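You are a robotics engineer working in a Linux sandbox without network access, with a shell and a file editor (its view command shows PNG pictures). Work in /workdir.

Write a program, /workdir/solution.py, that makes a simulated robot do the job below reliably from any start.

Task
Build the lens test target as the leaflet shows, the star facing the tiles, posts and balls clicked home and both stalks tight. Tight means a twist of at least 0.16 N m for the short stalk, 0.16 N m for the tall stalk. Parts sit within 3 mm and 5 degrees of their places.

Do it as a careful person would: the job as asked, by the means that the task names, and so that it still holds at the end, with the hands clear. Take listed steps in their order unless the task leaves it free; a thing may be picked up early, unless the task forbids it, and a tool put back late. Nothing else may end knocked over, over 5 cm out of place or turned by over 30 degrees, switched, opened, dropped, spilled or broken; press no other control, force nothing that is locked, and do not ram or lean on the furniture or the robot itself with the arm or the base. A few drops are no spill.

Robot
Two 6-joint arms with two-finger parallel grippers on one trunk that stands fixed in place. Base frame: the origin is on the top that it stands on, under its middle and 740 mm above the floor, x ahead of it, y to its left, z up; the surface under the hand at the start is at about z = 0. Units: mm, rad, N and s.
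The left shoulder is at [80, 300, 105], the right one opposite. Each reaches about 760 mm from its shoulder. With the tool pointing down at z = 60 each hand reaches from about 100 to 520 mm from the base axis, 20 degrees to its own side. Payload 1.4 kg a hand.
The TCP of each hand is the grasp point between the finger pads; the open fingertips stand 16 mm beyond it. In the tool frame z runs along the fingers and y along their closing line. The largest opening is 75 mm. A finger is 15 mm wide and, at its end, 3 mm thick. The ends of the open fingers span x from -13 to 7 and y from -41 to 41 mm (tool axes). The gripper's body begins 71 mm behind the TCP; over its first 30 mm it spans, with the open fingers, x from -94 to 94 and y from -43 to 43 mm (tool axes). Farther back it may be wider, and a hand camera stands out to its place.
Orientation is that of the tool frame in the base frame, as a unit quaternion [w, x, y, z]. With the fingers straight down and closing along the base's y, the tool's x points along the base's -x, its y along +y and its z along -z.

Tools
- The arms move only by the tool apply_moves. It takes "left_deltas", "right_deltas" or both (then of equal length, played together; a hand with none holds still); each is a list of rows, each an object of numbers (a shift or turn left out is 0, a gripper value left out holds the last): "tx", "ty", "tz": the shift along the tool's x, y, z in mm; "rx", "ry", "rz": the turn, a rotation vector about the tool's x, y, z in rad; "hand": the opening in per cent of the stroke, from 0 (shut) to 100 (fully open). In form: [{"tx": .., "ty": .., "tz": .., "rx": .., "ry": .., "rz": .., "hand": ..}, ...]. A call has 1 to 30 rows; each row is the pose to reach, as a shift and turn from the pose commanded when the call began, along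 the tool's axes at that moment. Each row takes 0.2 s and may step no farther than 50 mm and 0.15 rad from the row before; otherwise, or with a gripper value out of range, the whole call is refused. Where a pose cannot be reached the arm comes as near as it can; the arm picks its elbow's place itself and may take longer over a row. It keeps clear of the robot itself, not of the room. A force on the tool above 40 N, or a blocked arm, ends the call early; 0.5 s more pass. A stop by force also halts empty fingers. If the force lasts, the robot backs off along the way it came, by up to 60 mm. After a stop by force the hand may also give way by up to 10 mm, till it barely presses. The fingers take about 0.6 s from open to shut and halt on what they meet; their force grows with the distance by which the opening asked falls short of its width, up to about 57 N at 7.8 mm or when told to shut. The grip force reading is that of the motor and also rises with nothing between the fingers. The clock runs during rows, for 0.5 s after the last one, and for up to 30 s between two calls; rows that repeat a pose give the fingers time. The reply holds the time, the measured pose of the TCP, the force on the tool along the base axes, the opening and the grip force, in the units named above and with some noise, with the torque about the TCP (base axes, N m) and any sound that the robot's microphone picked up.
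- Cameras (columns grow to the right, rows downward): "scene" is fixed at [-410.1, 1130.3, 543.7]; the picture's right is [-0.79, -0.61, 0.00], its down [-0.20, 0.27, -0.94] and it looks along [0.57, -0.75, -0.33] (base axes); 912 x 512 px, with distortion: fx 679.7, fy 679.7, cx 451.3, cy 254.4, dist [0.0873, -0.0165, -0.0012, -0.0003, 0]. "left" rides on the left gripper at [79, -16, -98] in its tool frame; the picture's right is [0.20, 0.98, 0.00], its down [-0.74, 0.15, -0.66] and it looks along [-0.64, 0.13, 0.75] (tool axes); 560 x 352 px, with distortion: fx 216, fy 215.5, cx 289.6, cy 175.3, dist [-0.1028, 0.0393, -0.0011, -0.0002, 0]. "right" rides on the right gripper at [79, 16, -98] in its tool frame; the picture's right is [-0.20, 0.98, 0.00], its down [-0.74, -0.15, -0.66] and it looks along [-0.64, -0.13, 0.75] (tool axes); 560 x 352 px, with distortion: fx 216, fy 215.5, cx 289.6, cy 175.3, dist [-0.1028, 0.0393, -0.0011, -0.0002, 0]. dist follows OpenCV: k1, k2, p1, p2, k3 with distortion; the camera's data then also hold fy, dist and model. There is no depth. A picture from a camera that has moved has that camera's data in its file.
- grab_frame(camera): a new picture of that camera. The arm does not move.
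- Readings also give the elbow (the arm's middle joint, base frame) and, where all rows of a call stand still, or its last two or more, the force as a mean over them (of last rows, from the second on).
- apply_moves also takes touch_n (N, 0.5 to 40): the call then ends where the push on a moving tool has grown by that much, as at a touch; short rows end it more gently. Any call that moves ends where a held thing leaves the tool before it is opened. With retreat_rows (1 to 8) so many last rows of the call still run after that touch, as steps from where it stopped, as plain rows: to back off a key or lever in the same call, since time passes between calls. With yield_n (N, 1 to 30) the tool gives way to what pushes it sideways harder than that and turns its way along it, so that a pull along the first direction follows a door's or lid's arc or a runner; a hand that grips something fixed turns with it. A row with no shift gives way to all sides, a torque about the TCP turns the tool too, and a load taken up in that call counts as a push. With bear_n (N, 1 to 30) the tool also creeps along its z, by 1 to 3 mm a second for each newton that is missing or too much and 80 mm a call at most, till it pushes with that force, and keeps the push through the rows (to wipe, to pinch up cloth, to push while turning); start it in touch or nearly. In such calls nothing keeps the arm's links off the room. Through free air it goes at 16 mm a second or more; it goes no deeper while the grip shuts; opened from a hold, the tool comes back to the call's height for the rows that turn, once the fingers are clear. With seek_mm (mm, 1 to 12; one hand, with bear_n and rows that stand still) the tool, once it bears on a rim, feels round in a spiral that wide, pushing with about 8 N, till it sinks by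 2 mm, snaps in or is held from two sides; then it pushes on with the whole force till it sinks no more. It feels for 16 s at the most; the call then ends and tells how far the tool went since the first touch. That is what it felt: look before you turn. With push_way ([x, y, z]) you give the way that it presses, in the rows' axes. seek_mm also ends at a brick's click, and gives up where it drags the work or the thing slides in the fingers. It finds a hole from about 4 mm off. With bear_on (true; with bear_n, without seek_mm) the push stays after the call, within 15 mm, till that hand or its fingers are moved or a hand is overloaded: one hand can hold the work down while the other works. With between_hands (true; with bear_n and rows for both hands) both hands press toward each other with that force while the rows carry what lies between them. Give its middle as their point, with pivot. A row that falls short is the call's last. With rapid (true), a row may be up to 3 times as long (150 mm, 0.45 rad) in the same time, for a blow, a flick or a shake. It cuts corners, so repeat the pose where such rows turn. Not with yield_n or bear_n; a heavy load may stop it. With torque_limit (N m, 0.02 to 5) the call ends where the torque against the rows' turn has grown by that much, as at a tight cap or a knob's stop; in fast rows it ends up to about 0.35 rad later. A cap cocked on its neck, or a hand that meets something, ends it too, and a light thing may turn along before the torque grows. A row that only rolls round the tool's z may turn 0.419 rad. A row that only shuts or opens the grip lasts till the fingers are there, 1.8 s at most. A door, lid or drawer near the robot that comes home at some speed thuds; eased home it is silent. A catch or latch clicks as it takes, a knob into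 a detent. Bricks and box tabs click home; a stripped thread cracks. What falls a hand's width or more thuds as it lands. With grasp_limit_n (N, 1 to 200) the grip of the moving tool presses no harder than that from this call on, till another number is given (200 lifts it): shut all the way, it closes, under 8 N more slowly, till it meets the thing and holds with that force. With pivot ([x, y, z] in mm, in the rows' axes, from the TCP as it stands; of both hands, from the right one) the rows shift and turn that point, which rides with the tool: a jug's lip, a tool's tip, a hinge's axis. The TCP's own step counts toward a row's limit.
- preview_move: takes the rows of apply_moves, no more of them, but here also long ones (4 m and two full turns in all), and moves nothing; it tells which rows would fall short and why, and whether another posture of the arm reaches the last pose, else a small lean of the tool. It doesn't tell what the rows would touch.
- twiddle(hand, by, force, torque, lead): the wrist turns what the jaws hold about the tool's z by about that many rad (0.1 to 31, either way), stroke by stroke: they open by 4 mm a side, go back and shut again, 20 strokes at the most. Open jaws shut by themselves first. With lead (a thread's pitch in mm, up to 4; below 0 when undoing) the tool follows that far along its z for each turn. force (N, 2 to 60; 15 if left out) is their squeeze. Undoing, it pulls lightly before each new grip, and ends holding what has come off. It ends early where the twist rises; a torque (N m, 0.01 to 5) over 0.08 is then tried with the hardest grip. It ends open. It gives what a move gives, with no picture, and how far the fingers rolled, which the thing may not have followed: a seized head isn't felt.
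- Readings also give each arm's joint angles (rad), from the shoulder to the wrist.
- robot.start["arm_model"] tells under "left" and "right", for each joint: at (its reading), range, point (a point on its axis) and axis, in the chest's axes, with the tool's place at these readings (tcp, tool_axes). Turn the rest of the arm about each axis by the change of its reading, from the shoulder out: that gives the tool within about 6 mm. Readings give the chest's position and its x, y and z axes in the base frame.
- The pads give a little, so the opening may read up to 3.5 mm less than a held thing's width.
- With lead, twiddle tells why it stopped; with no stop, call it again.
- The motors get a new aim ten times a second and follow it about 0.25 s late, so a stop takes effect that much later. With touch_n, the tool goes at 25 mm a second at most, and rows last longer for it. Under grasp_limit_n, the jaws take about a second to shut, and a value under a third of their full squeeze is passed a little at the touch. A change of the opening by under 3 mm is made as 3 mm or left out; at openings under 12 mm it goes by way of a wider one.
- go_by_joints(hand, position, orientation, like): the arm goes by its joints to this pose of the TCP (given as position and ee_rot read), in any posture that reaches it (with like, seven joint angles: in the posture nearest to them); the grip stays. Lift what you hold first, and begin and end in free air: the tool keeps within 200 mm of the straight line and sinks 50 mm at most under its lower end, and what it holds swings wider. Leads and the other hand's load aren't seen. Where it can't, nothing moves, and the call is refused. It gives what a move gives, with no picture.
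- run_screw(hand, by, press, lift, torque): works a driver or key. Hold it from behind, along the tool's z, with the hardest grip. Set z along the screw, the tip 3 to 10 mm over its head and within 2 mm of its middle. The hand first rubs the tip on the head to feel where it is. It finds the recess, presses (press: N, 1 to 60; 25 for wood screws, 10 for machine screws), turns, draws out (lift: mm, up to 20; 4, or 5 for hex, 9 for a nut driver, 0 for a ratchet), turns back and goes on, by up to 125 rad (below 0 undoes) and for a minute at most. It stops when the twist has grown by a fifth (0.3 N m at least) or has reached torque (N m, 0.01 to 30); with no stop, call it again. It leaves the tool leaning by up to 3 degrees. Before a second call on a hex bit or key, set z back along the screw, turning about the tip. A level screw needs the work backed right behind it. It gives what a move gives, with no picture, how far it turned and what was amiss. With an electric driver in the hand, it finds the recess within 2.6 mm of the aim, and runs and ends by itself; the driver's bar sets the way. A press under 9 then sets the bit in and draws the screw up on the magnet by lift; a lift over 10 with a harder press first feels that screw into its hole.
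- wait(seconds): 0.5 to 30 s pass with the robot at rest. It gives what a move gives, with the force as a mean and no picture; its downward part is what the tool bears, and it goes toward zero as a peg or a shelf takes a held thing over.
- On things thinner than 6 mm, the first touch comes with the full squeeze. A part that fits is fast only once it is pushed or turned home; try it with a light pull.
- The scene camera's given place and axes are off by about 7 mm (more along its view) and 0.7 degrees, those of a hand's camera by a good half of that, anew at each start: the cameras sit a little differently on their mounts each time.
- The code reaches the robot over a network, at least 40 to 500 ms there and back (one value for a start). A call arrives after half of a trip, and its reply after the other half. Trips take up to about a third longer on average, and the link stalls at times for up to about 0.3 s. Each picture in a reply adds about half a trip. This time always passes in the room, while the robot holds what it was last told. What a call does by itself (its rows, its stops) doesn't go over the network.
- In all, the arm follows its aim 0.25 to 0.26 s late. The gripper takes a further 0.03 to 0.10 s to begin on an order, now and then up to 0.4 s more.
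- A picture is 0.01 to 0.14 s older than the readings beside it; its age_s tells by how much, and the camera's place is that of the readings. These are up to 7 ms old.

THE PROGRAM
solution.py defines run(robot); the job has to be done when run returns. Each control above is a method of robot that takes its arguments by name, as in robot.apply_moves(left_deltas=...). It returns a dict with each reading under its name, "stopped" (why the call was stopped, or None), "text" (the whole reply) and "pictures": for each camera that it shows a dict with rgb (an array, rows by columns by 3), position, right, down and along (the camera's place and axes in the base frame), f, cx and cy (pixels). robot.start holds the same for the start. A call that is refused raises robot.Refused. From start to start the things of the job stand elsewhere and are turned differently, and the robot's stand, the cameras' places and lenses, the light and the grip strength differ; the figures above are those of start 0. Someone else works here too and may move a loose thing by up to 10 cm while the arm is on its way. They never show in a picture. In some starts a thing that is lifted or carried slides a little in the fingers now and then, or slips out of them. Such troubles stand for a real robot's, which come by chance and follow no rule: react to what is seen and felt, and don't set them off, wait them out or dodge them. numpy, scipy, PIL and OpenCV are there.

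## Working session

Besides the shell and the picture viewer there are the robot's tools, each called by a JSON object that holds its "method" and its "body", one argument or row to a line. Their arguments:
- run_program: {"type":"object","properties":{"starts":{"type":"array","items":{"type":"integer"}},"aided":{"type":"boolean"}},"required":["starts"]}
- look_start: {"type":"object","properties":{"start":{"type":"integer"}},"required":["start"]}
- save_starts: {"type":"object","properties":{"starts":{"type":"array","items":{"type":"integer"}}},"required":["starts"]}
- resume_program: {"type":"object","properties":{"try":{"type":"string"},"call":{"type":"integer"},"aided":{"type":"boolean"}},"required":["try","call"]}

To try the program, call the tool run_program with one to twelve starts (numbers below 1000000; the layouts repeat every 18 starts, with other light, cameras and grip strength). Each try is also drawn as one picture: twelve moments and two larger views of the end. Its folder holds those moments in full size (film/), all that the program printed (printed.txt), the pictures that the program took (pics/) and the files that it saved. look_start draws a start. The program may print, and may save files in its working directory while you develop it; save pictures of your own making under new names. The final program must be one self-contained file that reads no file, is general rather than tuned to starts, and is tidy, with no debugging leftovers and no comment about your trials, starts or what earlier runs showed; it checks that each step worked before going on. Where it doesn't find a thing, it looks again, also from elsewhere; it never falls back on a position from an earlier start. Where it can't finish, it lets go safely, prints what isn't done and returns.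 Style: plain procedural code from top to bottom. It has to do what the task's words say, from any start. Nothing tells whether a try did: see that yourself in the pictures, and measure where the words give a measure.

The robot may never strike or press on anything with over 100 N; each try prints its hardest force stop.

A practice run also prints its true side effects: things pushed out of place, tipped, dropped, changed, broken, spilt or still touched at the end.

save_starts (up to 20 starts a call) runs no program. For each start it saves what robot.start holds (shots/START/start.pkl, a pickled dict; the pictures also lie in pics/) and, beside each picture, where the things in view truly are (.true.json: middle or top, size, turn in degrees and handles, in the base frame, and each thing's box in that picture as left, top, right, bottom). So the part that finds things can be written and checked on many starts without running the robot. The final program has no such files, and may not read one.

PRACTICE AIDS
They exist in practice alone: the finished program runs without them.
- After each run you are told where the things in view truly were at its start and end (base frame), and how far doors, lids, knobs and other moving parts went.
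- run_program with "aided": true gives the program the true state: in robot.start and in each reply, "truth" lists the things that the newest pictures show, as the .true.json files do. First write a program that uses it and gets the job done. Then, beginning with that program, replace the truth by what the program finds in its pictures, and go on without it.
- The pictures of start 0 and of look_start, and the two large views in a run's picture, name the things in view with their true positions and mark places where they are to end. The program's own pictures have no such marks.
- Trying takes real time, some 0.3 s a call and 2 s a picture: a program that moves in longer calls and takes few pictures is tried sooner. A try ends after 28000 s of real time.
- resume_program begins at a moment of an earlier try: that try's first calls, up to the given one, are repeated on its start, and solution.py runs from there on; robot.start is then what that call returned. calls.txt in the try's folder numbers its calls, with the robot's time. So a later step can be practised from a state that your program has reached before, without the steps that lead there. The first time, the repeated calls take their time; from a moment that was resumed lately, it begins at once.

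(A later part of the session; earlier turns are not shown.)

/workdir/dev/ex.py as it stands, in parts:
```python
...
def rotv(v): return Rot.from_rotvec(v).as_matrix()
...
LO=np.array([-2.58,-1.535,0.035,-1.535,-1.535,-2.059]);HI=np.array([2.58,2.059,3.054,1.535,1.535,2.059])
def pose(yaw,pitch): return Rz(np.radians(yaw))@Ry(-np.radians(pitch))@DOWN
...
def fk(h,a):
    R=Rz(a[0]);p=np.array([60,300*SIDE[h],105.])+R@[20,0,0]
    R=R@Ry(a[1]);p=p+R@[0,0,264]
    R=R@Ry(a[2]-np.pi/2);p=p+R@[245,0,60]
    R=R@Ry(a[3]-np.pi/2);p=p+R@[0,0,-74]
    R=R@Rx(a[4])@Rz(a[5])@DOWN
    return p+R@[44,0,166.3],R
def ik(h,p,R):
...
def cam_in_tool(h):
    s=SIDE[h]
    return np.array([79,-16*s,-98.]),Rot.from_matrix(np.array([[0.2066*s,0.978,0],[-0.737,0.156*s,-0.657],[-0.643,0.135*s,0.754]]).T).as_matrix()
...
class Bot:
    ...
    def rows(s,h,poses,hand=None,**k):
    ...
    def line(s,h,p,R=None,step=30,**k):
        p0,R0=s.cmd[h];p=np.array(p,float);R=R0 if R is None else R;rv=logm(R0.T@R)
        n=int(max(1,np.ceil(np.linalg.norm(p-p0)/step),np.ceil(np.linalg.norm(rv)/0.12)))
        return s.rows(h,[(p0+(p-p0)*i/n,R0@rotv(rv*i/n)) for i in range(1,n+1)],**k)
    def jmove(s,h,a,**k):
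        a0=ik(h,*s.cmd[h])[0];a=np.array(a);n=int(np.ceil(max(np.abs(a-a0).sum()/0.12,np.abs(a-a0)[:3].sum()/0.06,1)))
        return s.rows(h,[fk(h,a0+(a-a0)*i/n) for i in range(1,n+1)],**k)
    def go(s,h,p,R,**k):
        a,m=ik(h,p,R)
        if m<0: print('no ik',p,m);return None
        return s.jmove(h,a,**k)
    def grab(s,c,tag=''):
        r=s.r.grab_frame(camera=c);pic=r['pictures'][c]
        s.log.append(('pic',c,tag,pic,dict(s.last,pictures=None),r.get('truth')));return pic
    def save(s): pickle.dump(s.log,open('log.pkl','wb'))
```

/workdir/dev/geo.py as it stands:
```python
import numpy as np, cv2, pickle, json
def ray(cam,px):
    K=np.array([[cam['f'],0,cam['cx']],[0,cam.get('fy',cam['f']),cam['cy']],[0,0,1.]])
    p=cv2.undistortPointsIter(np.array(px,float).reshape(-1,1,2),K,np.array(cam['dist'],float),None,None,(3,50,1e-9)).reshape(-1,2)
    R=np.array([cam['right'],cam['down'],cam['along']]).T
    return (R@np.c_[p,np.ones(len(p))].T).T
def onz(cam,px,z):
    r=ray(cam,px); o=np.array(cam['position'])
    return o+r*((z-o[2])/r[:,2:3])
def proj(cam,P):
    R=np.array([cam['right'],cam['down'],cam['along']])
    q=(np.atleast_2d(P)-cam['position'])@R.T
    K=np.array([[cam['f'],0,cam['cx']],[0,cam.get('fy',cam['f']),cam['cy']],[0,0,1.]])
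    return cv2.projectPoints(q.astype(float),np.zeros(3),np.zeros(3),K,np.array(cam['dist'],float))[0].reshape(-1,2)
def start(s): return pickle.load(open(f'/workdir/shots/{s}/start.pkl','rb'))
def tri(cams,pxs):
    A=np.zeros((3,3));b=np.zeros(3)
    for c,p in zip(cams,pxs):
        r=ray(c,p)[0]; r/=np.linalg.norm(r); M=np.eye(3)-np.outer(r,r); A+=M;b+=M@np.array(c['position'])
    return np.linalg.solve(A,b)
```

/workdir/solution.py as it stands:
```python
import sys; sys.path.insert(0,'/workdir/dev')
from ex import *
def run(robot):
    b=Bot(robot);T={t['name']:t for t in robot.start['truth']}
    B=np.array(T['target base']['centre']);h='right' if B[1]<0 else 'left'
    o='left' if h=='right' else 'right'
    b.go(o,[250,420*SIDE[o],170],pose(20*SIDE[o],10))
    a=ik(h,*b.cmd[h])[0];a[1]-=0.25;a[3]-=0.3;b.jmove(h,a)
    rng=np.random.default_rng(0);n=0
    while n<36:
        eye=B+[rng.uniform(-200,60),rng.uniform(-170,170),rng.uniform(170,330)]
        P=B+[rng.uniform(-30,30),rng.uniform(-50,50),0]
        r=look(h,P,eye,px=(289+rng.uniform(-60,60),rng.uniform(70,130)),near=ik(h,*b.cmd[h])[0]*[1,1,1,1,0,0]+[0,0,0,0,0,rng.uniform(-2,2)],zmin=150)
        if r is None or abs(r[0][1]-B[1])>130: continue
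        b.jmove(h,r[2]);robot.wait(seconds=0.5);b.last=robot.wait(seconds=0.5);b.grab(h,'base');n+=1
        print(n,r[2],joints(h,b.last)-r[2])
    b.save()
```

{"method": "run_program", "body": {
  "starts": [2,3],
  "aided": true
}}

```text
start 2: the program ran to its end; ended at 315 s after 154 calls; force stops 0; side effects: none; picture: runs/004_start2/film.png
truly, at the start (base frame, mm): target base middle [380.0, -270.0, 24.0], turned -90.0 degrees; white tile middle [331.0, -84.0, 17.0], turned -70.0 degrees; grey tile middle [225.0, 95.0, 17.0], turned -42.0 degrees; black tile middle [357.0, -12.0, 17.0], turned 107.0 degrees; teal tile middle [224.0, -78.0, 17.0], turned 163.0 degrees; purple tile middle [499.0, -56.0, 17.0], turned -105.0 degrees; yellow tile middle [243.0, 42.0, 17.0], turned 25.0 degrees; red tile middle [231.0, -133.0, 17.0], turned 154.0 degrees; green tile middle [443.0, 139.0, 17.0], turned -62.0 degrees; blue tile middle [407.0, 1.0, 17.0], turned 140.0 degrees; star chart middle [482.0, -540.0, 59.0], turned -90.0 degrees; orange rail middle [184.0, -280.0, 13.0], turned 115.0 degrees; focus ramp middle [339.0, -650.0, 42.0], turned -178.0 degrees; grooved post middle [420.0, -470.0, 74.0], turned -90.0 degrees; grooved post middle [420.0, -535.0, 74.0], turned -90.0 degrees; short stalk middle [345.0, -470.0, 35.0], turned -90.0 degrees
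truly, at the end (base frame, mm): target base middle [380.0, -270.0, 24.0], turned -90.0 degrees; teal tile middle [224.0, -78.0, 17.0], turned 163.0 degrees; purple tile middle [499.0, -56.0, 17.0], turned -105.0 degrees; red tile middle [231.0, -133.0, 17.0], turned 154.0 degrees; green tile middle [443.0, 139.0, 17.0], turned -62.0 degrees; blue tile middle [407.0, 1.0, 17.0], turned 140.0 degrees; star chart middle [482.0, -540.0, 59.0], turned -90.0 degrees; orange rail middle [184.0, -280.0, 13.0], turned 115.0 degrees; focus ramp middle [339.0, -650.0, 42.0], turned -178.0 degrees; grooved post middle [420.0, -470.0, 74.0], turned -90.0 degrees; grooved post middle [420.0, -535.0, 74.0], turned -90.0 degrees; short stalk middle [345.0, -470.0, 35.0], turned -90.0 degrees; mirror ball middle [52.0, -485.0, 17.0], turned 171.0 degrees; tall stalk middle [345.0, -545.0, 53.0], turned -90.0 degrees; grey ball middle [281.0, -485.0, 25.0], turned 138.0 degrees; orange t-shirt middle [334.0, 404.0, 35.0], its own corners (two of the hem, then the upper outer ends) [[394.0, 428.0, 1.0], [343.0, 381.0, 1.0], [228.0, 415.0, 1.0], [310.0, 443.0, 1.0]], the middle of its top edge [318.0, 425.0, 77.0], 17% lying open
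.22  0.91] [ 0.    0.   -0.    0.    0.   -0.01]
5 [ 0.34 -0.1   1.44  1.45  0.03 -0.62] [ 0.   -0.   -0.   -0.   -0.01  0.01]
6 [ 0.24  0.27  1.4   1.41 -0.21 -0.65] [-0. -0.  0. -0.  0.  0.]
7 [ 0.25  0.07  1.63  1.19 -0.07 -0.21] [-0.    0.    0.    0.   -0.   -0.01]
8 [ 0.26 -0.16  1.78  1.44 -0.01 -1.74] [-0.   -0.    0.   -0.01 -0.    0.01]
9 [ 0.55 -0.    1.88  1.11 -0.51  1.72] [-0.    0.   -0.01  0.    0.   -0.01]
10 [ 1.3  -0.56  2.35  1.31 -1.12  1.81] [-0.   -0.    0.   -0.01  0.01  0.01]
11 [ 0.41 -0.4   1.69  1.31 -0.16 -1.46] [ 0.01 -0.    0.    0.   -0.01  0.  ]
12 [-0.22 -0.1   1.71  1.31  0.11 -0.53] [-0. -0. -0.  0. -0. -0.]
13 [-0.81 -0.01  1.9   1.26  0.82 -1.78] [ 0.   -0.    0.    0.   -0.01  0.01]
14 [-0.65 -0.27  1.87  1.28  0.7  -1.04] [-0.   -0.    0.   -0.    0.01 -0.01]
15 [-0.84 -0.03  1.94  1.46  0.81 -0.3 ] [ 0.   -0.01  0.01 -0.01 -0.   -0.  ]
16 [-0.15 -0.1   1.61  1.45  0.29 -1.99] [-0.   -0.    0.01  0.    0.01  0.01]
17 [ 0.4   0.1   1.6   1.45 -0.55 -1.26] [-0.   -0.01  0.    0.    0.01 -0.01]
18 [ 0.42 -0.09  1.75  1.23 -0.   -0.02] [ 0.    0.   -0.    0.   -0.01 -0.01]
19 [ 0.55 -0.09  1.77  1.26 -0.25  1.  ] [-0.   -0.    0.   -0.    0.   -0.01]
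20 [ 0.1  -0.05  1.69  1.26  0.14  1.73] [ 0.   -0.    0.   -0.   -0.   -0.01]
21 [ 0.1  -0.04  1.48  1.47 -0.28  1.49] [ 0.    0.   -0.01  0.    0.01 -0.  ]
22 [ 0.21 -0.14  1.68  1.45 -0.15  1.17] [-0. -0. -0.  0. -0.  0.]
23 [ 0.08  0.02  1.66  1.38 -0.32 -1.19] [-0.   -0.    0.   -0.    0.01  0.01]
24 [-0.34  0.01  1.55  1.39  0.34 -1.73] [ 0.    0.    0.   -0.   -0.01  0.  ]
25 [-0.18  0.18  1.58  1.39  0.27 -1.51] [-0.   -0.    0.   -0.    0.01 -0.  ]
26 [ 1.37 -0.31  2.16  1.46 -0.92  1.93] [ 0.   -0.    0.   -0.    0.   -0.01]
27 [ 0.28 -0.29  1.86  1.31 -0.11 -0.94] [ 0.   -0.    0.    0.01 -0.    0.  ]
28 [-0.66  0.07  1.79  1.32  0.77 -1.89] [-0.    0.   -0.    0.   -0.01  0.01]
29 [ 0.68 -0.18  2.01  1.46 -0.44  1.32] [-0. -0. -0. -0.  0. -0.]
30 [ 1.24 -0.23  2.18  1.47 -1.01  1.19] [ 0.    0.   -0.    0.    0.01 -0.01]
31 [ 0.96 -0.05  1.73  1.44 -0.6   1.54] [ 0.   -0.    0.    0.   -0.01 -0.01]
32 [ 0.01 -0.05  1.66  1.47  0.16  1.73] [ 0.   -0.    0.   -0.   -0.01 -0.  ]
33 [ 0.42 -0.27  1.62  1.45 -0.25 -1.24] [-0.    0.   -0.    0.    0.01  0.01]
34 [ 0.12  0.24  1.31  1.43  0.04 -0.86] [ 0.   -0.01  0.01 -0.   -0.01 -0.01]
35 [-0.41  0.26  1.52  1.47  0.45 -1.07] [ 0. -0.  0. -0. -0.  0.]
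36 [-0.45 -0.09  1.67  1.46  0.42 -1.27] [ 0. -0.  0. -0.  0.  0.]

start 3: the program ran to its end; ended at 287 s after 157 calls; force stops 0; side effects: none; picture: runs/004_start3/film.png
truly, at the start (base frame, mm): target base middle [380.0, 130.0, 24.0], turned -90.0 degrees; white tile middle [494.0, 440.0, 17.0], turned 69.0 degrees; grey tile middle [240.0, 445.0, 17.0], turned -98.0 degrees; black tile middle [403.0, 453.0, 17.0], turned 167.0 degrees; teal tile middle [481.0, 514.0, 17.0], turned -101.0 degrees; purple tile middle [378.0, 337.0, 17.0], turned 79.0 degrees; yellow tile middle [127.0, 403.0, 9.0], turned -90.0 degrees; red tile middle [329.0, 335.0, 17.0], turned 101.0 degrees; green tile middle [274.0, 337.0, 17.0], turned 164.0 degrees; blue tile middle [414.0, 514.0, 17.0], turned -116.0 degrees; star chart middle [482.0, -140.0, 59.0], turned -90.0 degrees; orange rail middle [179.0, 152.0, 12.0], turned -60.0 degrees; focus ramp middle [350.0, -277.0, 42.0], turned 69.0 degrees; grooved post middle [420.0, -70.0, 74.0], turned -90.0 degrees; grooved post middle [420.0, -135.0, 74.0], turned -90.0 degrees; short stalk middle [345.0, -70.0, 35.0], turned -90.0 degrees
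truly, at the end (base frame, mm): target base middle [380.0, 130.0, 24.0], turned -90.0 degrees; white tile middle [494.0, 440.0, 17.0], turned 69.0 degrees; grey tile middle [240.0, 445.0, 17.0], turned -98.0 degrees; black tile middle [403.0, 453.0, 17.0], turned 167.0 degrees; teal tile middle [481.0, 514.0, 17.0], turned -101.0 degrees; purple tile middle [378.0, 337.0, 17.0], turned 79.0 degrees; yellow tile middle [127.0, 403.0, 9.0], turned -90.0 degrees; red tile middle [329.0, 335.0, 17.0], turned 101.0 degrees; green tile middle [274.0, 337.0, 17.0], turned 164.0 degrees; blue tile middle [414.0, 514.0, 17.0], turned -116.0 degrees; star chart middle [482.0, -140.0, 59.0], turned -90.0 degrees; orange rail middle [179.0, 152.0, 12.0], turned -60.0 degrees; focus ramp middle [350.0, -277.0, 42.0], turned 69.0 degrees; grooved post middle [420.0, -70.0, 74.0], turned -90.0 degrees; grooved post middle [420.0, -135.0, 74.0], turned -90.0 degrees; short stalk middle [345.0, -70.0, 35.0], turned -90.0 degrees
 0.   -0.01]
5 [-0.87 -0.13  1.59  1.45  0.55 -0.48] [ 0.    0.   -0.   -0.   -0.    0.01]
6 [-0.54  0.12  1.57  1.17 -0.01 -0.67] [-0.   -0.   -0.    0.    0.01  0.01]
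7 [-0.44  0.15  1.54  1.21  0.1   0.06] [-0.   -0.01  0.01 -0.01 -0.   -0.  ]
8 [-0.6  -0.11  1.74  1.44  0.06 -1.31] [ 0.   -0.    0.   -0.01  0.    0.  ]
9 [-0.11 -0.02  1.89  0.91 -0.39  1.75] [-0.    0.   -0.01  0.01  0.   -0.01]
10 [ 0.22 -0.47  2.14  0.91 -0.97  1.13] [-0.    0.   -0.    0.    0.01  0.01]
11 [ 0.73 -0.76  2.45  1.4  -1.14  1.64] [-0.   -0.    0.   -0.01  0.01 -0.  ]
12 [-1.22  0.02  1.98  1.08  0.75 -1.16] [ 0.   -0.    0.    0.   -0.01  0.  ]
13 [-1.23  0.03  1.72  1.29  0.82 -1.46] [ 0.    0.    0.   -0.   -0.01 -0.  ]
14 [-0.66  0.01  1.43  1.47  0.27  1.2 ] [ 0.    0.   -0.    0.    0.   -0.01]
15 [ 0.04  0.17  1.46  1.46 -0.57  1.53] [ 0.    0.   -0.01  0.01  0.01 -0.01]
16 [-0.11  0.09  1.66  1.11 -0.66 -0.51] [ 0.   -0.    0.    0.    0.    0.01]
17 [-0.31 -0.13  1.8   1.25  0.04  0.5 ] [ 0.    0.   -0.   -0.   -0.   -0.01]
18 [-0.28 -0.15  1.8   1.18 -0.02  1.38] [ 0.   -0.    0.    0.    0.   -0.01]
19 [-0.5  -0.14  1.54  1.35  0.05 -1.69] [ 0.  0.  0. -0. -0. -0.]
20 [-0.53  0.26  1.32  1.46  0.25  1.91] [ 0.   -0.   -0.   -0.   -0.   -0.01]
21 [-0.55  0.27  1.11  1.45 -0.11  1.63] [-0.    0.   -0.    0.    0.    0.01]
22 [-1.32  0.12  1.85  1.47  0.9  -1.9 ] [ 0.   -0.   -0.   -0.   -0.01  0.  ]
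23 [-0.63  0.09  1.61  1.17 -0.17 -0.94] [ 0.    0.   -0.    0.01  0.01 -0.01]
24 [-0.71  0.1   1.64  1.29  0.2  -1.97] [ 0.   -0.    0.01 -0.01 -0.01  0.01]
25 [-0.75 -0.26  1.69  1.47  0.28 -0.94] [ 0.01  0.   -0.   -0.01 -0.01 -0.01]
26 [-0.54 -0.15  1.73  1.29  0.01 -0.31] [-0.    0.   -0.    0.01  0.01 -0.01]
27 [-0.25 -0.06  1.81  1.35 -0.31  1.41] [-0.    0.   -0.   -0.    0.01 -0.01]
28 [ 0.11 -0.24  1.81  1.34 -0.57  0.75] [-0.    0.01 -0.   -0.    0.01  0.  ]
29 [ 0.22 -0.08  1.69  1.33 -0.54  1.15] [-0. -0.  0. -0. -0. -0.]
30 [-0.61  0.18  1.44  1.34  0.23 -0.95] [ 0.    0.   -0.01  0.   -0.01  0.  ]
31 [-0.93  0.23  1.49  1.46  0.34 -1.82] [ 0.   -0.   -0.   -0.   -0.    0.01]
32 [-1.04  0.01  1.59  1.47  0.42 -1.79] [ 0.    0.   -0.   -0.   -0.01 -0.  ]
33 [-1.26  0.19  1.48  1.45  0.67 -1.38] [ 0.   -0.   -0.    0.   -0.01 -0.01]
34 [-0.59  0.26  1.44  1.16  0.21  1.64] [ 0.   -0.    0.    0.    0.   -0.01]
35 [-0.77  0.23  1.45  1.2   0.17 -1.49] [ 0.  0. -0.  0.  0.  0.]
36 [-1.41  0.24  1.87  1.2   1.09 -0.99] [ 0.   -0.01  0.01 -0.01 -0.01 -0.02]
```

```bash
cd /workdir/dev; cat >> geo.py <<'E'
from PIL import Image
def sheet(ims,cols,path='/tmp/a.png',scale=1,gain=1.0):
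    ims=[np.asarray(i) for i in ims]
    h=max(i.shape[0] for i in ims);w=max(i.shape[1] for i in ims);rows=-(-len(ims)//cols)
    W=np.zeros((rows*h,cols*w,3),np.uint8)
    for k,i in enumerate(ims):
        if i.ndim==2: i=np.dstack([i]*3)
        W[k//cols*h:k//cols*h+i.shape[0],k%cols*w:k%cols*w+i.shape[1]]=i
    if gain!=1: W=(255*np.clip(W/255.*gain,0,1)**0.8).astype(np.uint8)
    if scale!=1: W=cv2.resize(W,None,fx=scale,fy=scale,interpolation=cv2.INTER_AREA if scale<1 else cv2.INTER_CUBIC)
    Image.fromarray(W).save(path)
def pics(run): return [e for e in pickle.load(open(f'/workdir/runs/{run}/log.pkl','rb')) if e[0]=='pic']
E
python3 -c "
from geo import *
P=pics('004_start2');sheet([p[3]['rgb'] for p in P[:9]],3,gain=1.2)"; ls -la --time-style=full-iso ../runs/004_start*/{solution.py,log.pkl,film.png}
```

```text
-rw-r--r-- 1 agent agent  1320481 1970-01-01 00:00:00.000000000 +0000 ../runs/004_start2/film.png
-rw-r--r-- 1 agent agent 21733645 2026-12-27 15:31:10.829210429 +0000 ../runs/004_start2/log.pkl
-rw-r--r-- 1 agent agent      923 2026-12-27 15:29:18.079741713 +0000 ../runs/004_start2/solution.py
-rw-r--r-- 1 agent agent  1375341 1970-01-01 00:00:00.000000000 +0000 ../runs/004_start3/film.png
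-rw-r--r-- 1 agent agent 21746203 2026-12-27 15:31:09.913210400 +0000 ../runs/004_start3/log.pkl
-rw-r--r-- 1 agent agent      923 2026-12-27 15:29:18.309206950 +0000 ../runs/004_start3/solution.py
```

View /tmp/a.png

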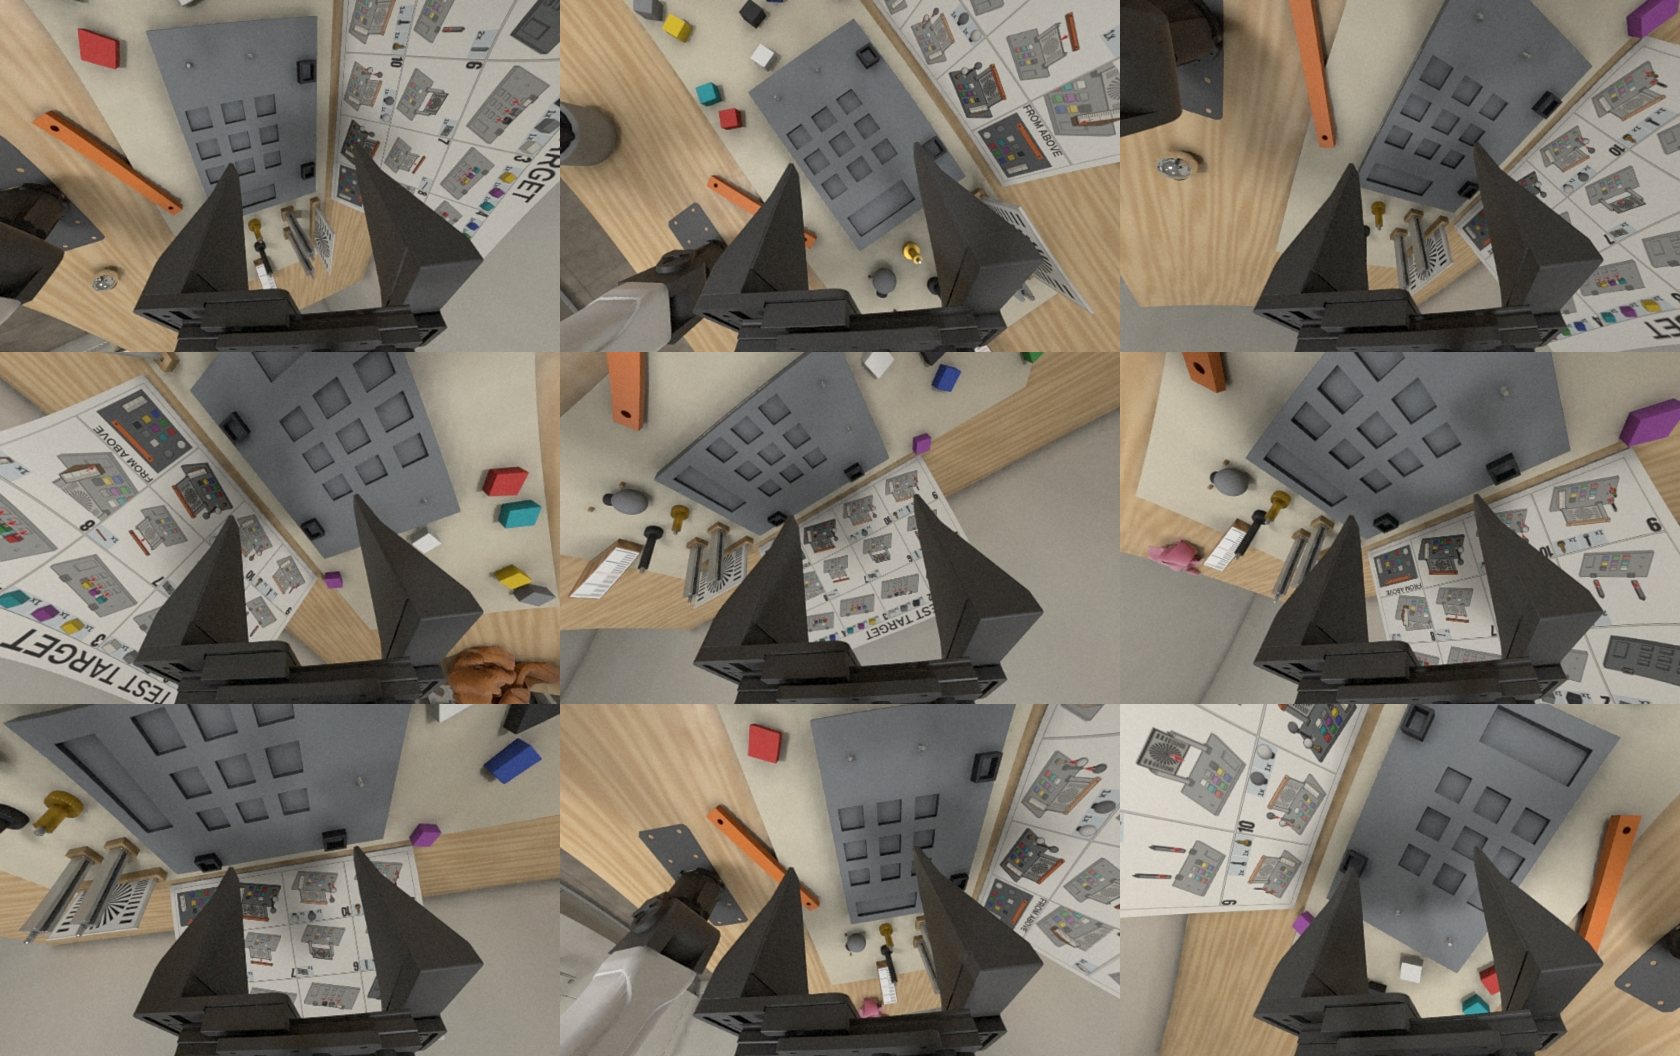

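```bash
cd /workdir && cat >> dev/ex.py <<'E'
HANDPTS=np.array([[0,40,14],[0,-40,14],[-15,48,-15],[-15,-48,-15],[-30,58,-45],[-30,-58,-45],[-10,45,-70],[-10,-45,-70],[-70,70,-72],[-70,-70,-72],[-20,70,-72],[-20,-70,-72],[-44,0,-85],[-80,0,-85],[-5,0,-85],[-44,0,-130],[85,16,-100],[85,-16,-100],[40,0,-115]],float)
def clear(p,R,boxes):
    P=p+HANDPTS@R.T;d=min(P[:,2].min()-8,(525+0.27*P[:,2]-P[:,0]+1000*(np.abs(P[:,1]-boxes[0][0][1])>240)).min())
    for c,s in boxes:
        d=min(d,np.linalg.norm(np.maximum(np.abs(P-c)-s,0),axis=1).min())
    return d
def look2(h,P,eye,boxes,near,px=(289,100),gap=22):
    c,Rc=cam_in_tool(h);d=np.array([(px[0]-289.6)/216,(px[1]-175.3)/216,1]);d=Rc@d/np.linalg.norm(d)
    v=np.array(P,float)-eye;v/=np.linalg.norm(v)
    R0=Rot.align_vectors([v],[d])[0].as_matrix();best=None
    for t in np.radians(np.arange(0,360,6)):
        R=rotv(v*t)@R0;p=eye-R@c;a,m=ik(h,p,R)
        if m<0.04 or clear(p,R,boxes)<gap: continue
        cost=np.abs(a-near).sum()
        if best is None or cost<best[0]: best=(cost,p,R,a)
    return best and best[1:]
def path_ok(h,a0,a1,boxes,gap=15):
    return all(clear(*fk(h,a0+(a1-a0)*t),boxes)>gap for t in np.linspace(0,1,25))
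def travel(b,h,a,boxes):
    a0=ik(h,*b.cmd[h])[0]
    def up(a,k):
        u=a.copy();u[1]-=0.3*k;u[2]-=0.1*k;return np.clip(u,LO+.02,HI-.02)
    for k0,k1 in((0,0),(1,0),(0,1),(1,1),(2,2)):
        w=[a0,up(a0,k0),up(a,k1),a]
        if all(path_ok(h,w[i],w[i+1],boxes) for i in range(3)):
            for i in range(3):
                if np.abs(w[i]-w[i+1]).max()>1e-6: b.jmove(h,w[i+1])
            return True
    return False
E
cat > solution.py <<'E'
import sys; sys.path.insert(0,'/workdir/dev')
from ex import *
def run(robot):
    b=Bot(robot);T={t['name']:t for t in robot.start['truth']}
    B=np.array(T['target base']['centre']);h='right'
    boxes=[(B,np.array([100,150,16])),(B+[40,-232,50],np.array([12,45,66])),(B+[102,-270,35],np.array([10,80,52])),(B+[-35,-237,29],np.array([15,52,45])),(np.array(T['focus ramp']['centre']),np.array([50,50,36])),(np.array([60,-300,100]),np.array([60,60,200])),(np.array([0,0,100]),np.array([60,60,400]))]
    b.go('left',[250,420,170],pose(20,10))
    a=ik(h,*b.cmd[h])[0];a[1]-=0.25;a[3]-=0.3;b.jmove(h,a)
    for w in (100,75,50,25,0,100):
        b.rows(h,[b.cmd[h]]*5,hand=w);b.rows('left',[b.cmd['left']]*5,hand=w);b.grab(h,'fing%d'%w);b.grab('left','fing%d'%w)
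    tg={'posttop':B+[40,-200,100],'postfoot':B+[40,-200,0],'post2':B+[40,-265,60],'chart':B+[102,-270,40],'short':B+[-35,-200,10],'tall':B+[-35,-275,30],'socket':B+[80,-88,10],'stud':B+[-65,115,5],'pocket':B+[-20,0,0],'ramp':np.array(T['focus ramp']['centre']),'rail':np.array(T['orange rail']['centre'])+[-30,70,0],'ball':np.array([281,-485,25.]),'mball':np.array([52,-485,17.])}
    rng=np.random.default_rng(1)
    for name,P in tg.items():
        n=0;used=[]
        for it in range(400):
            az=rng.uniform(0,2*np.pi);el=np.radians(rng.uniform(5,85));D=rng.uniform(65,90+it*0.2)
            u=np.array([np.cos(az)*np.cos(el),np.sin(az)*np.cos(el),np.sin(el)])
            if any(u@w>0.85 for w in used): continue
            r=look2(h,P,P+D*u,boxes,ik(h,*b.cmd[h])[0])
            if r is None or not travel(b,h,r[2],boxes): continue
            b.grab(h,name);n+=1;used.append(u)
            if n==4: break
    b.save()
E
```

```text
(no output)
```

{"method": "run_program", "body": {
  "starts": [2],
  "aided": true
}}

```text
start 2: the program ran to its end; ended at 316 s after 115 calls; force stops 0; side effects: none; picture: runs/005_start2/film.png
truly, at the start (base frame, mm): target base middle [380.0, -270.0, 24.0], turned -90.0 degrees; white tile middle [331.0, -84.0, 17.0], turned -70.0 degrees; grey tile middle [225.0, 95.0, 17.0], turned -42.0 degrees; black tile middle [357.0, -12.0, 17.0], turned 107.0 degrees; teal tile middle [224.0, -78.0, 17.0], turned 163.0 degrees; purple tile middle [499.0, -56.0, 17.0], turned -105.0 degrees; yellow tile middle [243.0, 42.0, 17.0], turned 25.0 degrees; red tile middle [231.0, -133.0, 17.0], turned 154.0 degrees; green tile middle [443.0, 139.0, 17.0], turned -62.0 degrees; blue tile middle [407.0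, 1.0, 17.0], turned 140.0 degrees; star chart middle [482.0, -540.0, 59.0], turned -90.0 degrees; orange rail middle [184.0, -280.0, 13.0], turned 115.0 degrees; focus ramp middle [339.0, -650.0, 42.0], turned -178.0 degrees; grooved post middle [420.0, -470.0, 74.0], turned -90.0 degrees; grooved post middle [420.0, -535.0, 74.0], turned -90.0 degrees; short stalk middle [345.0, -470.0, 35.0], turned -90.0 degrees
truly, at the end (base frame, mm): target base middle [380.0, -270.0, 24.0], turned -90.0 degrees; teal tile middle [224.0, -78.0, 17.0], turned 163.0 degrees; purple tile middle [499.0, -56.0, 17.0], turned -105.0 degrees; red tile middle [231.0, -133.0, 17.0], turned 154.0 degrees; green tile middle [443.0, 139.0, 17.0], turned -62.0 degrees; blue tile middle [407.0, 1.0, 17.0], turned 140.0 degrees; star chart middle [482.0, -540.0, 59.0], turned -90.0 degrees; orange rail middle [184.0, -280.0, 13.0], turned 115.0 degrees; focus ramp middle [339.0, -650.0, 42.0], turned -178.0 degrees; grooved post middle [420.0, -470.0, 74.0], turned -90.0 degrees; grooved post middle [420.0, -535.0, 74.0], turned -90.0 degrees; short stalk middle [345.0, -470.0, 35.0], turned -90.0 degrees; mirror ball middle [52.0, -485.0, 17.0], turned 171.0 degrees; tall stalk middle [345.0, -545.0, 53.0], turned -90.0 degrees; grey ball middle [281.0, -485.0, 25.0], turned 138.0 degrees; orange t-shirt middle [334.0, 404.0, 35.0], its own corners (two of the hem, then the upper outer ends) [[394.0, 428.0, 1.0], [343.0, 381.0, 1.0], [228.0, 415.0, 1.0], [310.0, 443.0, 1.0]], the middle of its top edge [318.0, 425.0, 77.0], 17% lying open
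!! None ["right hand out of reach, approached as far as the arm can: row 25 (row 25: the arm would meet the robot's body; short by 2.0 mm and 0.07 rad)"]
!! None ["right hand out of reach, approached as far as the arm can: row 28 (row 28: the arm would meet the robot's body; short by 3.0 mm and 0.07 rad)"]
```

```bash
cd /workdir/dev; python3 -c "
from geo import *
P=pics('005_start2');print([(i,p[2]) for i,p in enumerate(P)])
sheet([p[3]['rgb'] for p in P[12:24]],3,gain=1.25)
sheet([p[3]['rgb'] for p in P[24:36]],3,'/tmp/b.png',gain=1.25)"
```

```text
[(0, 'fing100'), (1, 'fing100'), (2, 'fing75'), (3, 'fing75'), (4, 'fing50'), (5, 'fing50'), (6, 'fing25'), (7, 'fing25'), (8, 'fing0'), (9, 'fing0'), (10, 'fing100'), (11, 'fing100'), (12, 'posttop'), (13, 'posttop'), (14, 'posttop'), (15, 'posttop'), (16, 'chart'), (17, 'tall'), (18, 'tall'), (19, 'socket'), (20, 'socket'), (21, 'socket'), (22, 'socket'), (23, 'stud'), (24, 'stud'), (25, 'stud'), (26, 'stud'), (27, 'pocket'), (28, 'rail'), (29, 'rail'), (30, 'ball'), (31, 'ball'), (32, 'ball'), (33, 'ball'), (34, 'mball'), (35, 'mball'), (36, 'mball'), (37, 'mball')]
```

View /tmp/a.png

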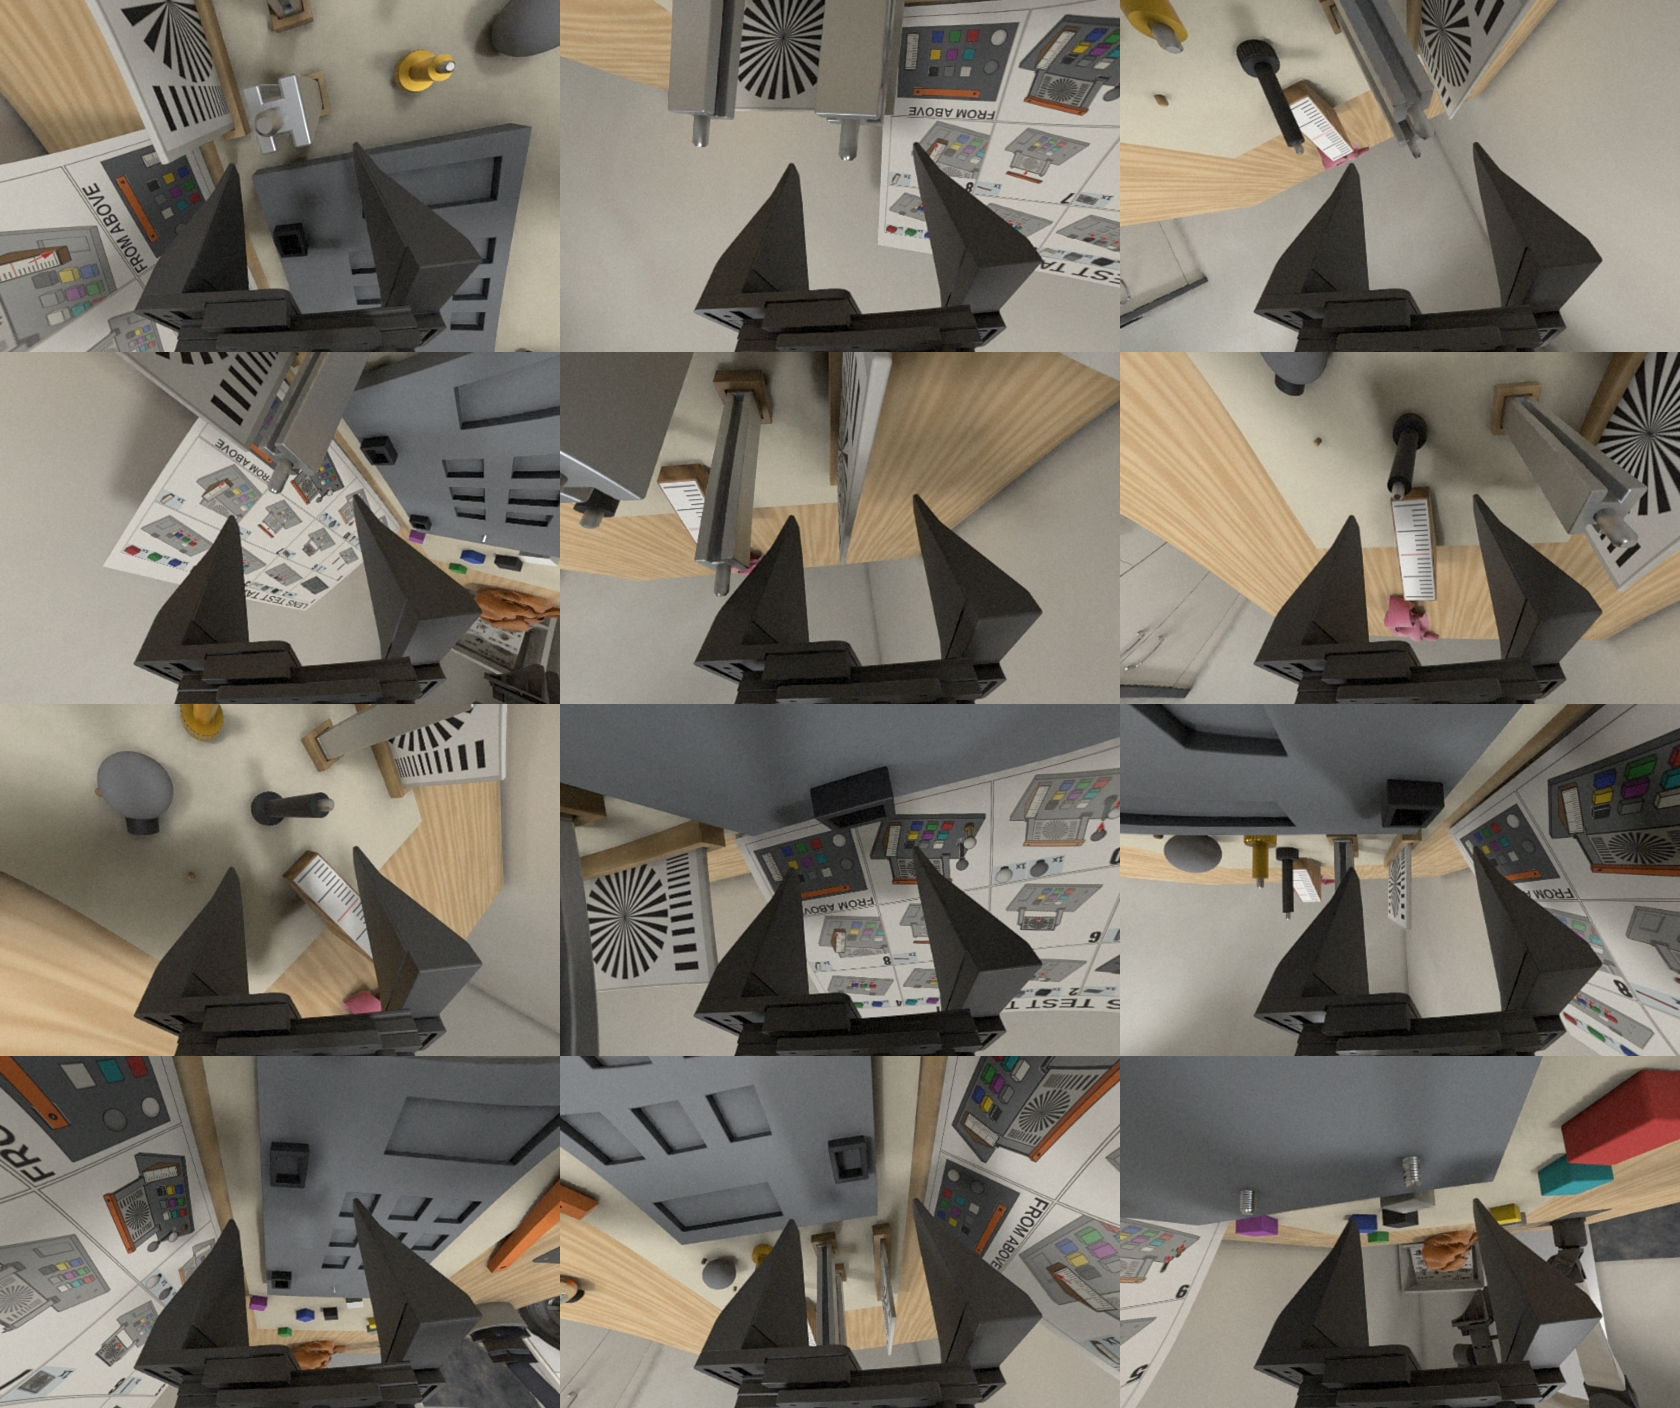

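View /tmp/b.png

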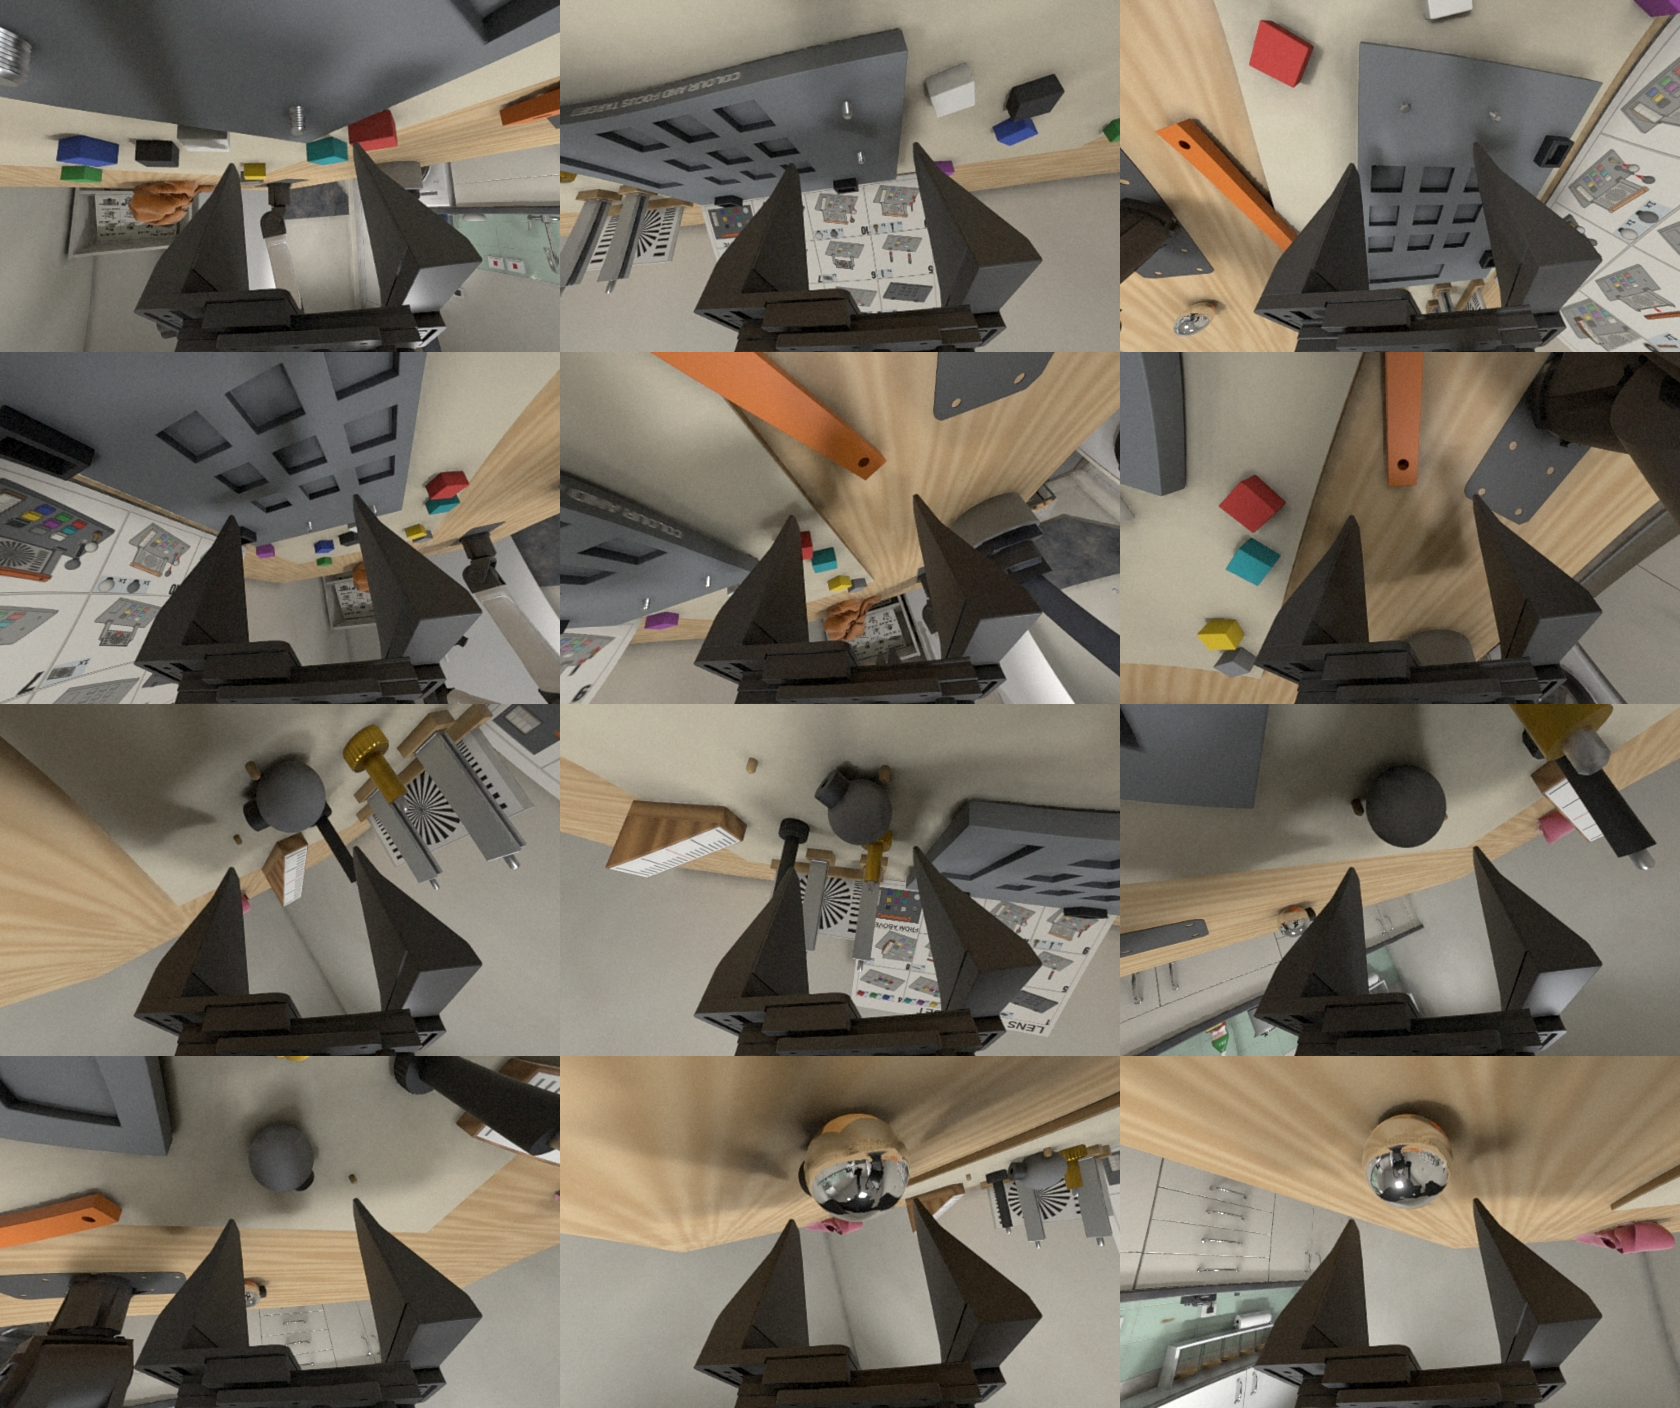

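```bash
cd /workdir/dev; python3 -c "
from geo import *
for run,B in(('004_start2',[380,-270]),('004_start3',[380,130])):
  P=pics(run);ims=[]
  for k in (3,8,4,5,6,11):
    cam=P[k][3]
    X,Y=np.meshgrid(np.arange(130,-130,-0.5),np.arange(180,-180,-0.5),indexing='ij')
    uv=proj(cam,np.c_[X.ravel()+B[0],Y.ravel()+B[1],np.full(X.size,24.)]).reshape(*X.shape,2).astype(np.float32)
    im=cv2.remap(cam['rgb'],uv[...,0],uv[...,1],cv2.INTER_CUBIC)
    cv2.rectangle(im,(60,60),(660,460),(255,0,0),1);ims.append(im)
  sheet(ims,3,'/tmp/a.png' if B[1]<0 else '/tmp/b.png',gain=1.3,scale=0.8)
"
```

```text
(no output)
```

View /tmp/a.png

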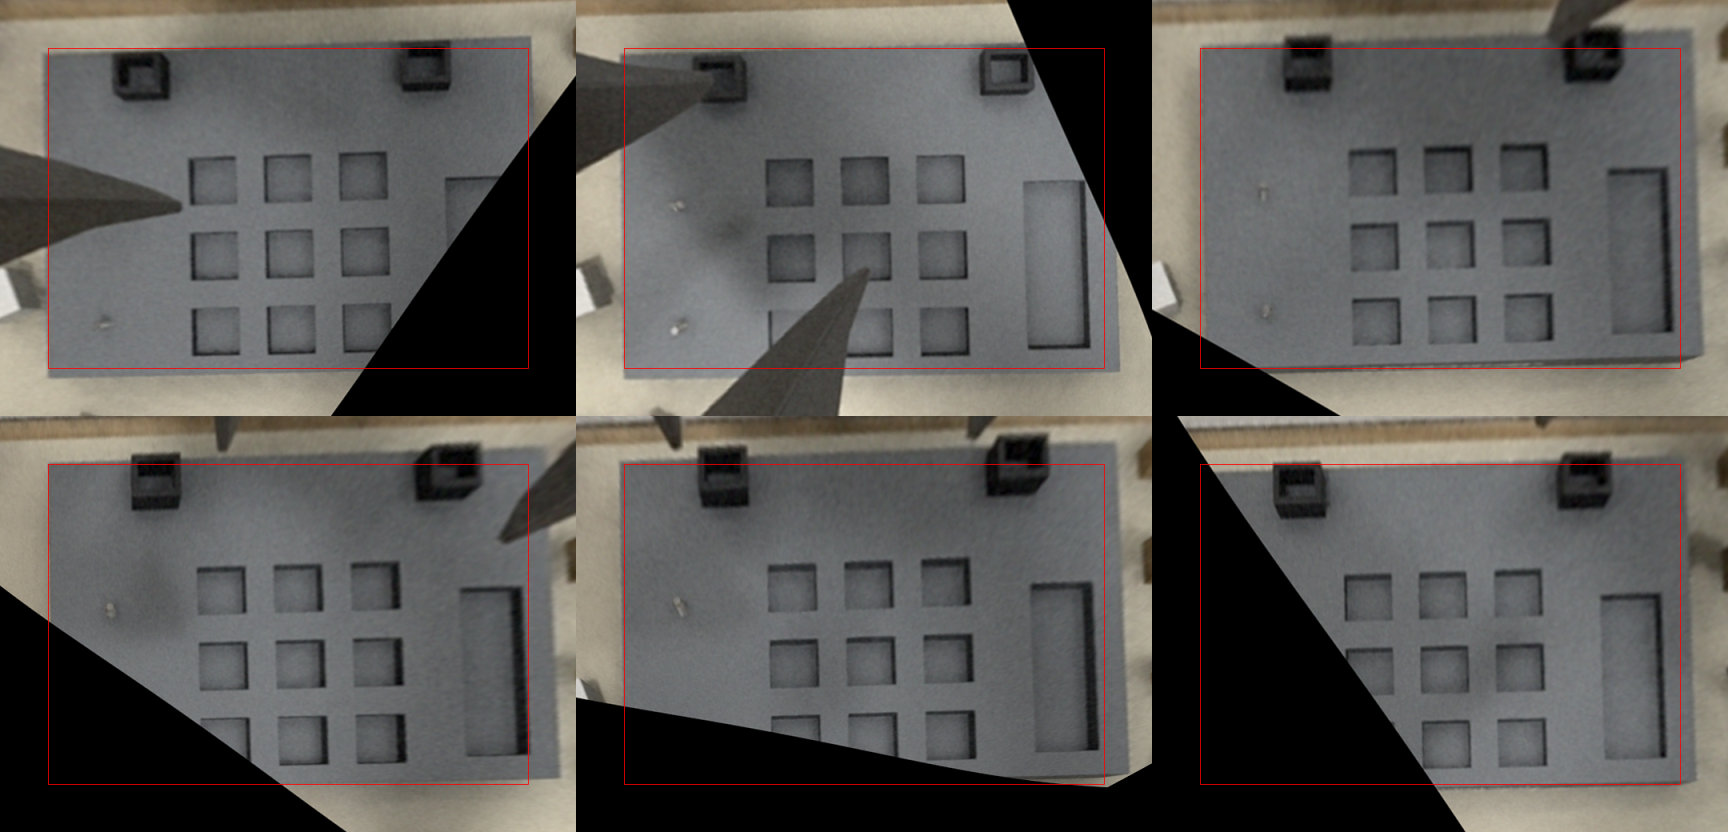

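```bash
cd /workdir/dev; cat >> geo.py <<'E'
def zoom(im,box,z=4,step=10,gain=2.0):
    x0,y0,x1,y1=box
    a=(255*np.clip(im[y0:y1,x0:x1]/255.*gain,0,1)**0.7).astype(np.uint8)
    a=cv2.resize(a,None,fx=z,fy=z,interpolation=cv2.INTER_CUBIC)
    if step:
        for x in range(-(-x0//step)*step,x1,step):
            X=int((x-x0+.5)*z);cv2.line(a,(X,0),(X,5),(255,0,0),1)
            if x%(2*step)==0: cv2.putText(a,str(x),(X-12,17),0,0.4,(255,0,0),1)
        for y in range(-(-y0//step)*step,y1,step):
            Y=int((y-y0+.5)*z);cv2.line(a,(0,Y),(5,Y),(255,0,0),1)
            if y%(2*step)==0: cv2.putText(a,str(y),(7,Y+4),0,0.4,(255,0,0),1)
    return a
E
python3 -c "
from geo import *
P=pics('005_start2');print([p[4]['right_width'] for p in P[:12]])
sheet([zoom(P[k][3]['rgb'],(120,130,500,352),z=2.5,gain=2.2) for k in (14,4,8,1,5,9)],2)
"
```

```text
[74.9, 74.9, 56.2, 56.2, 37.8, 37.8, 19.1, 19.1, 0.0, 0.0, 74.5, 74.5]
```

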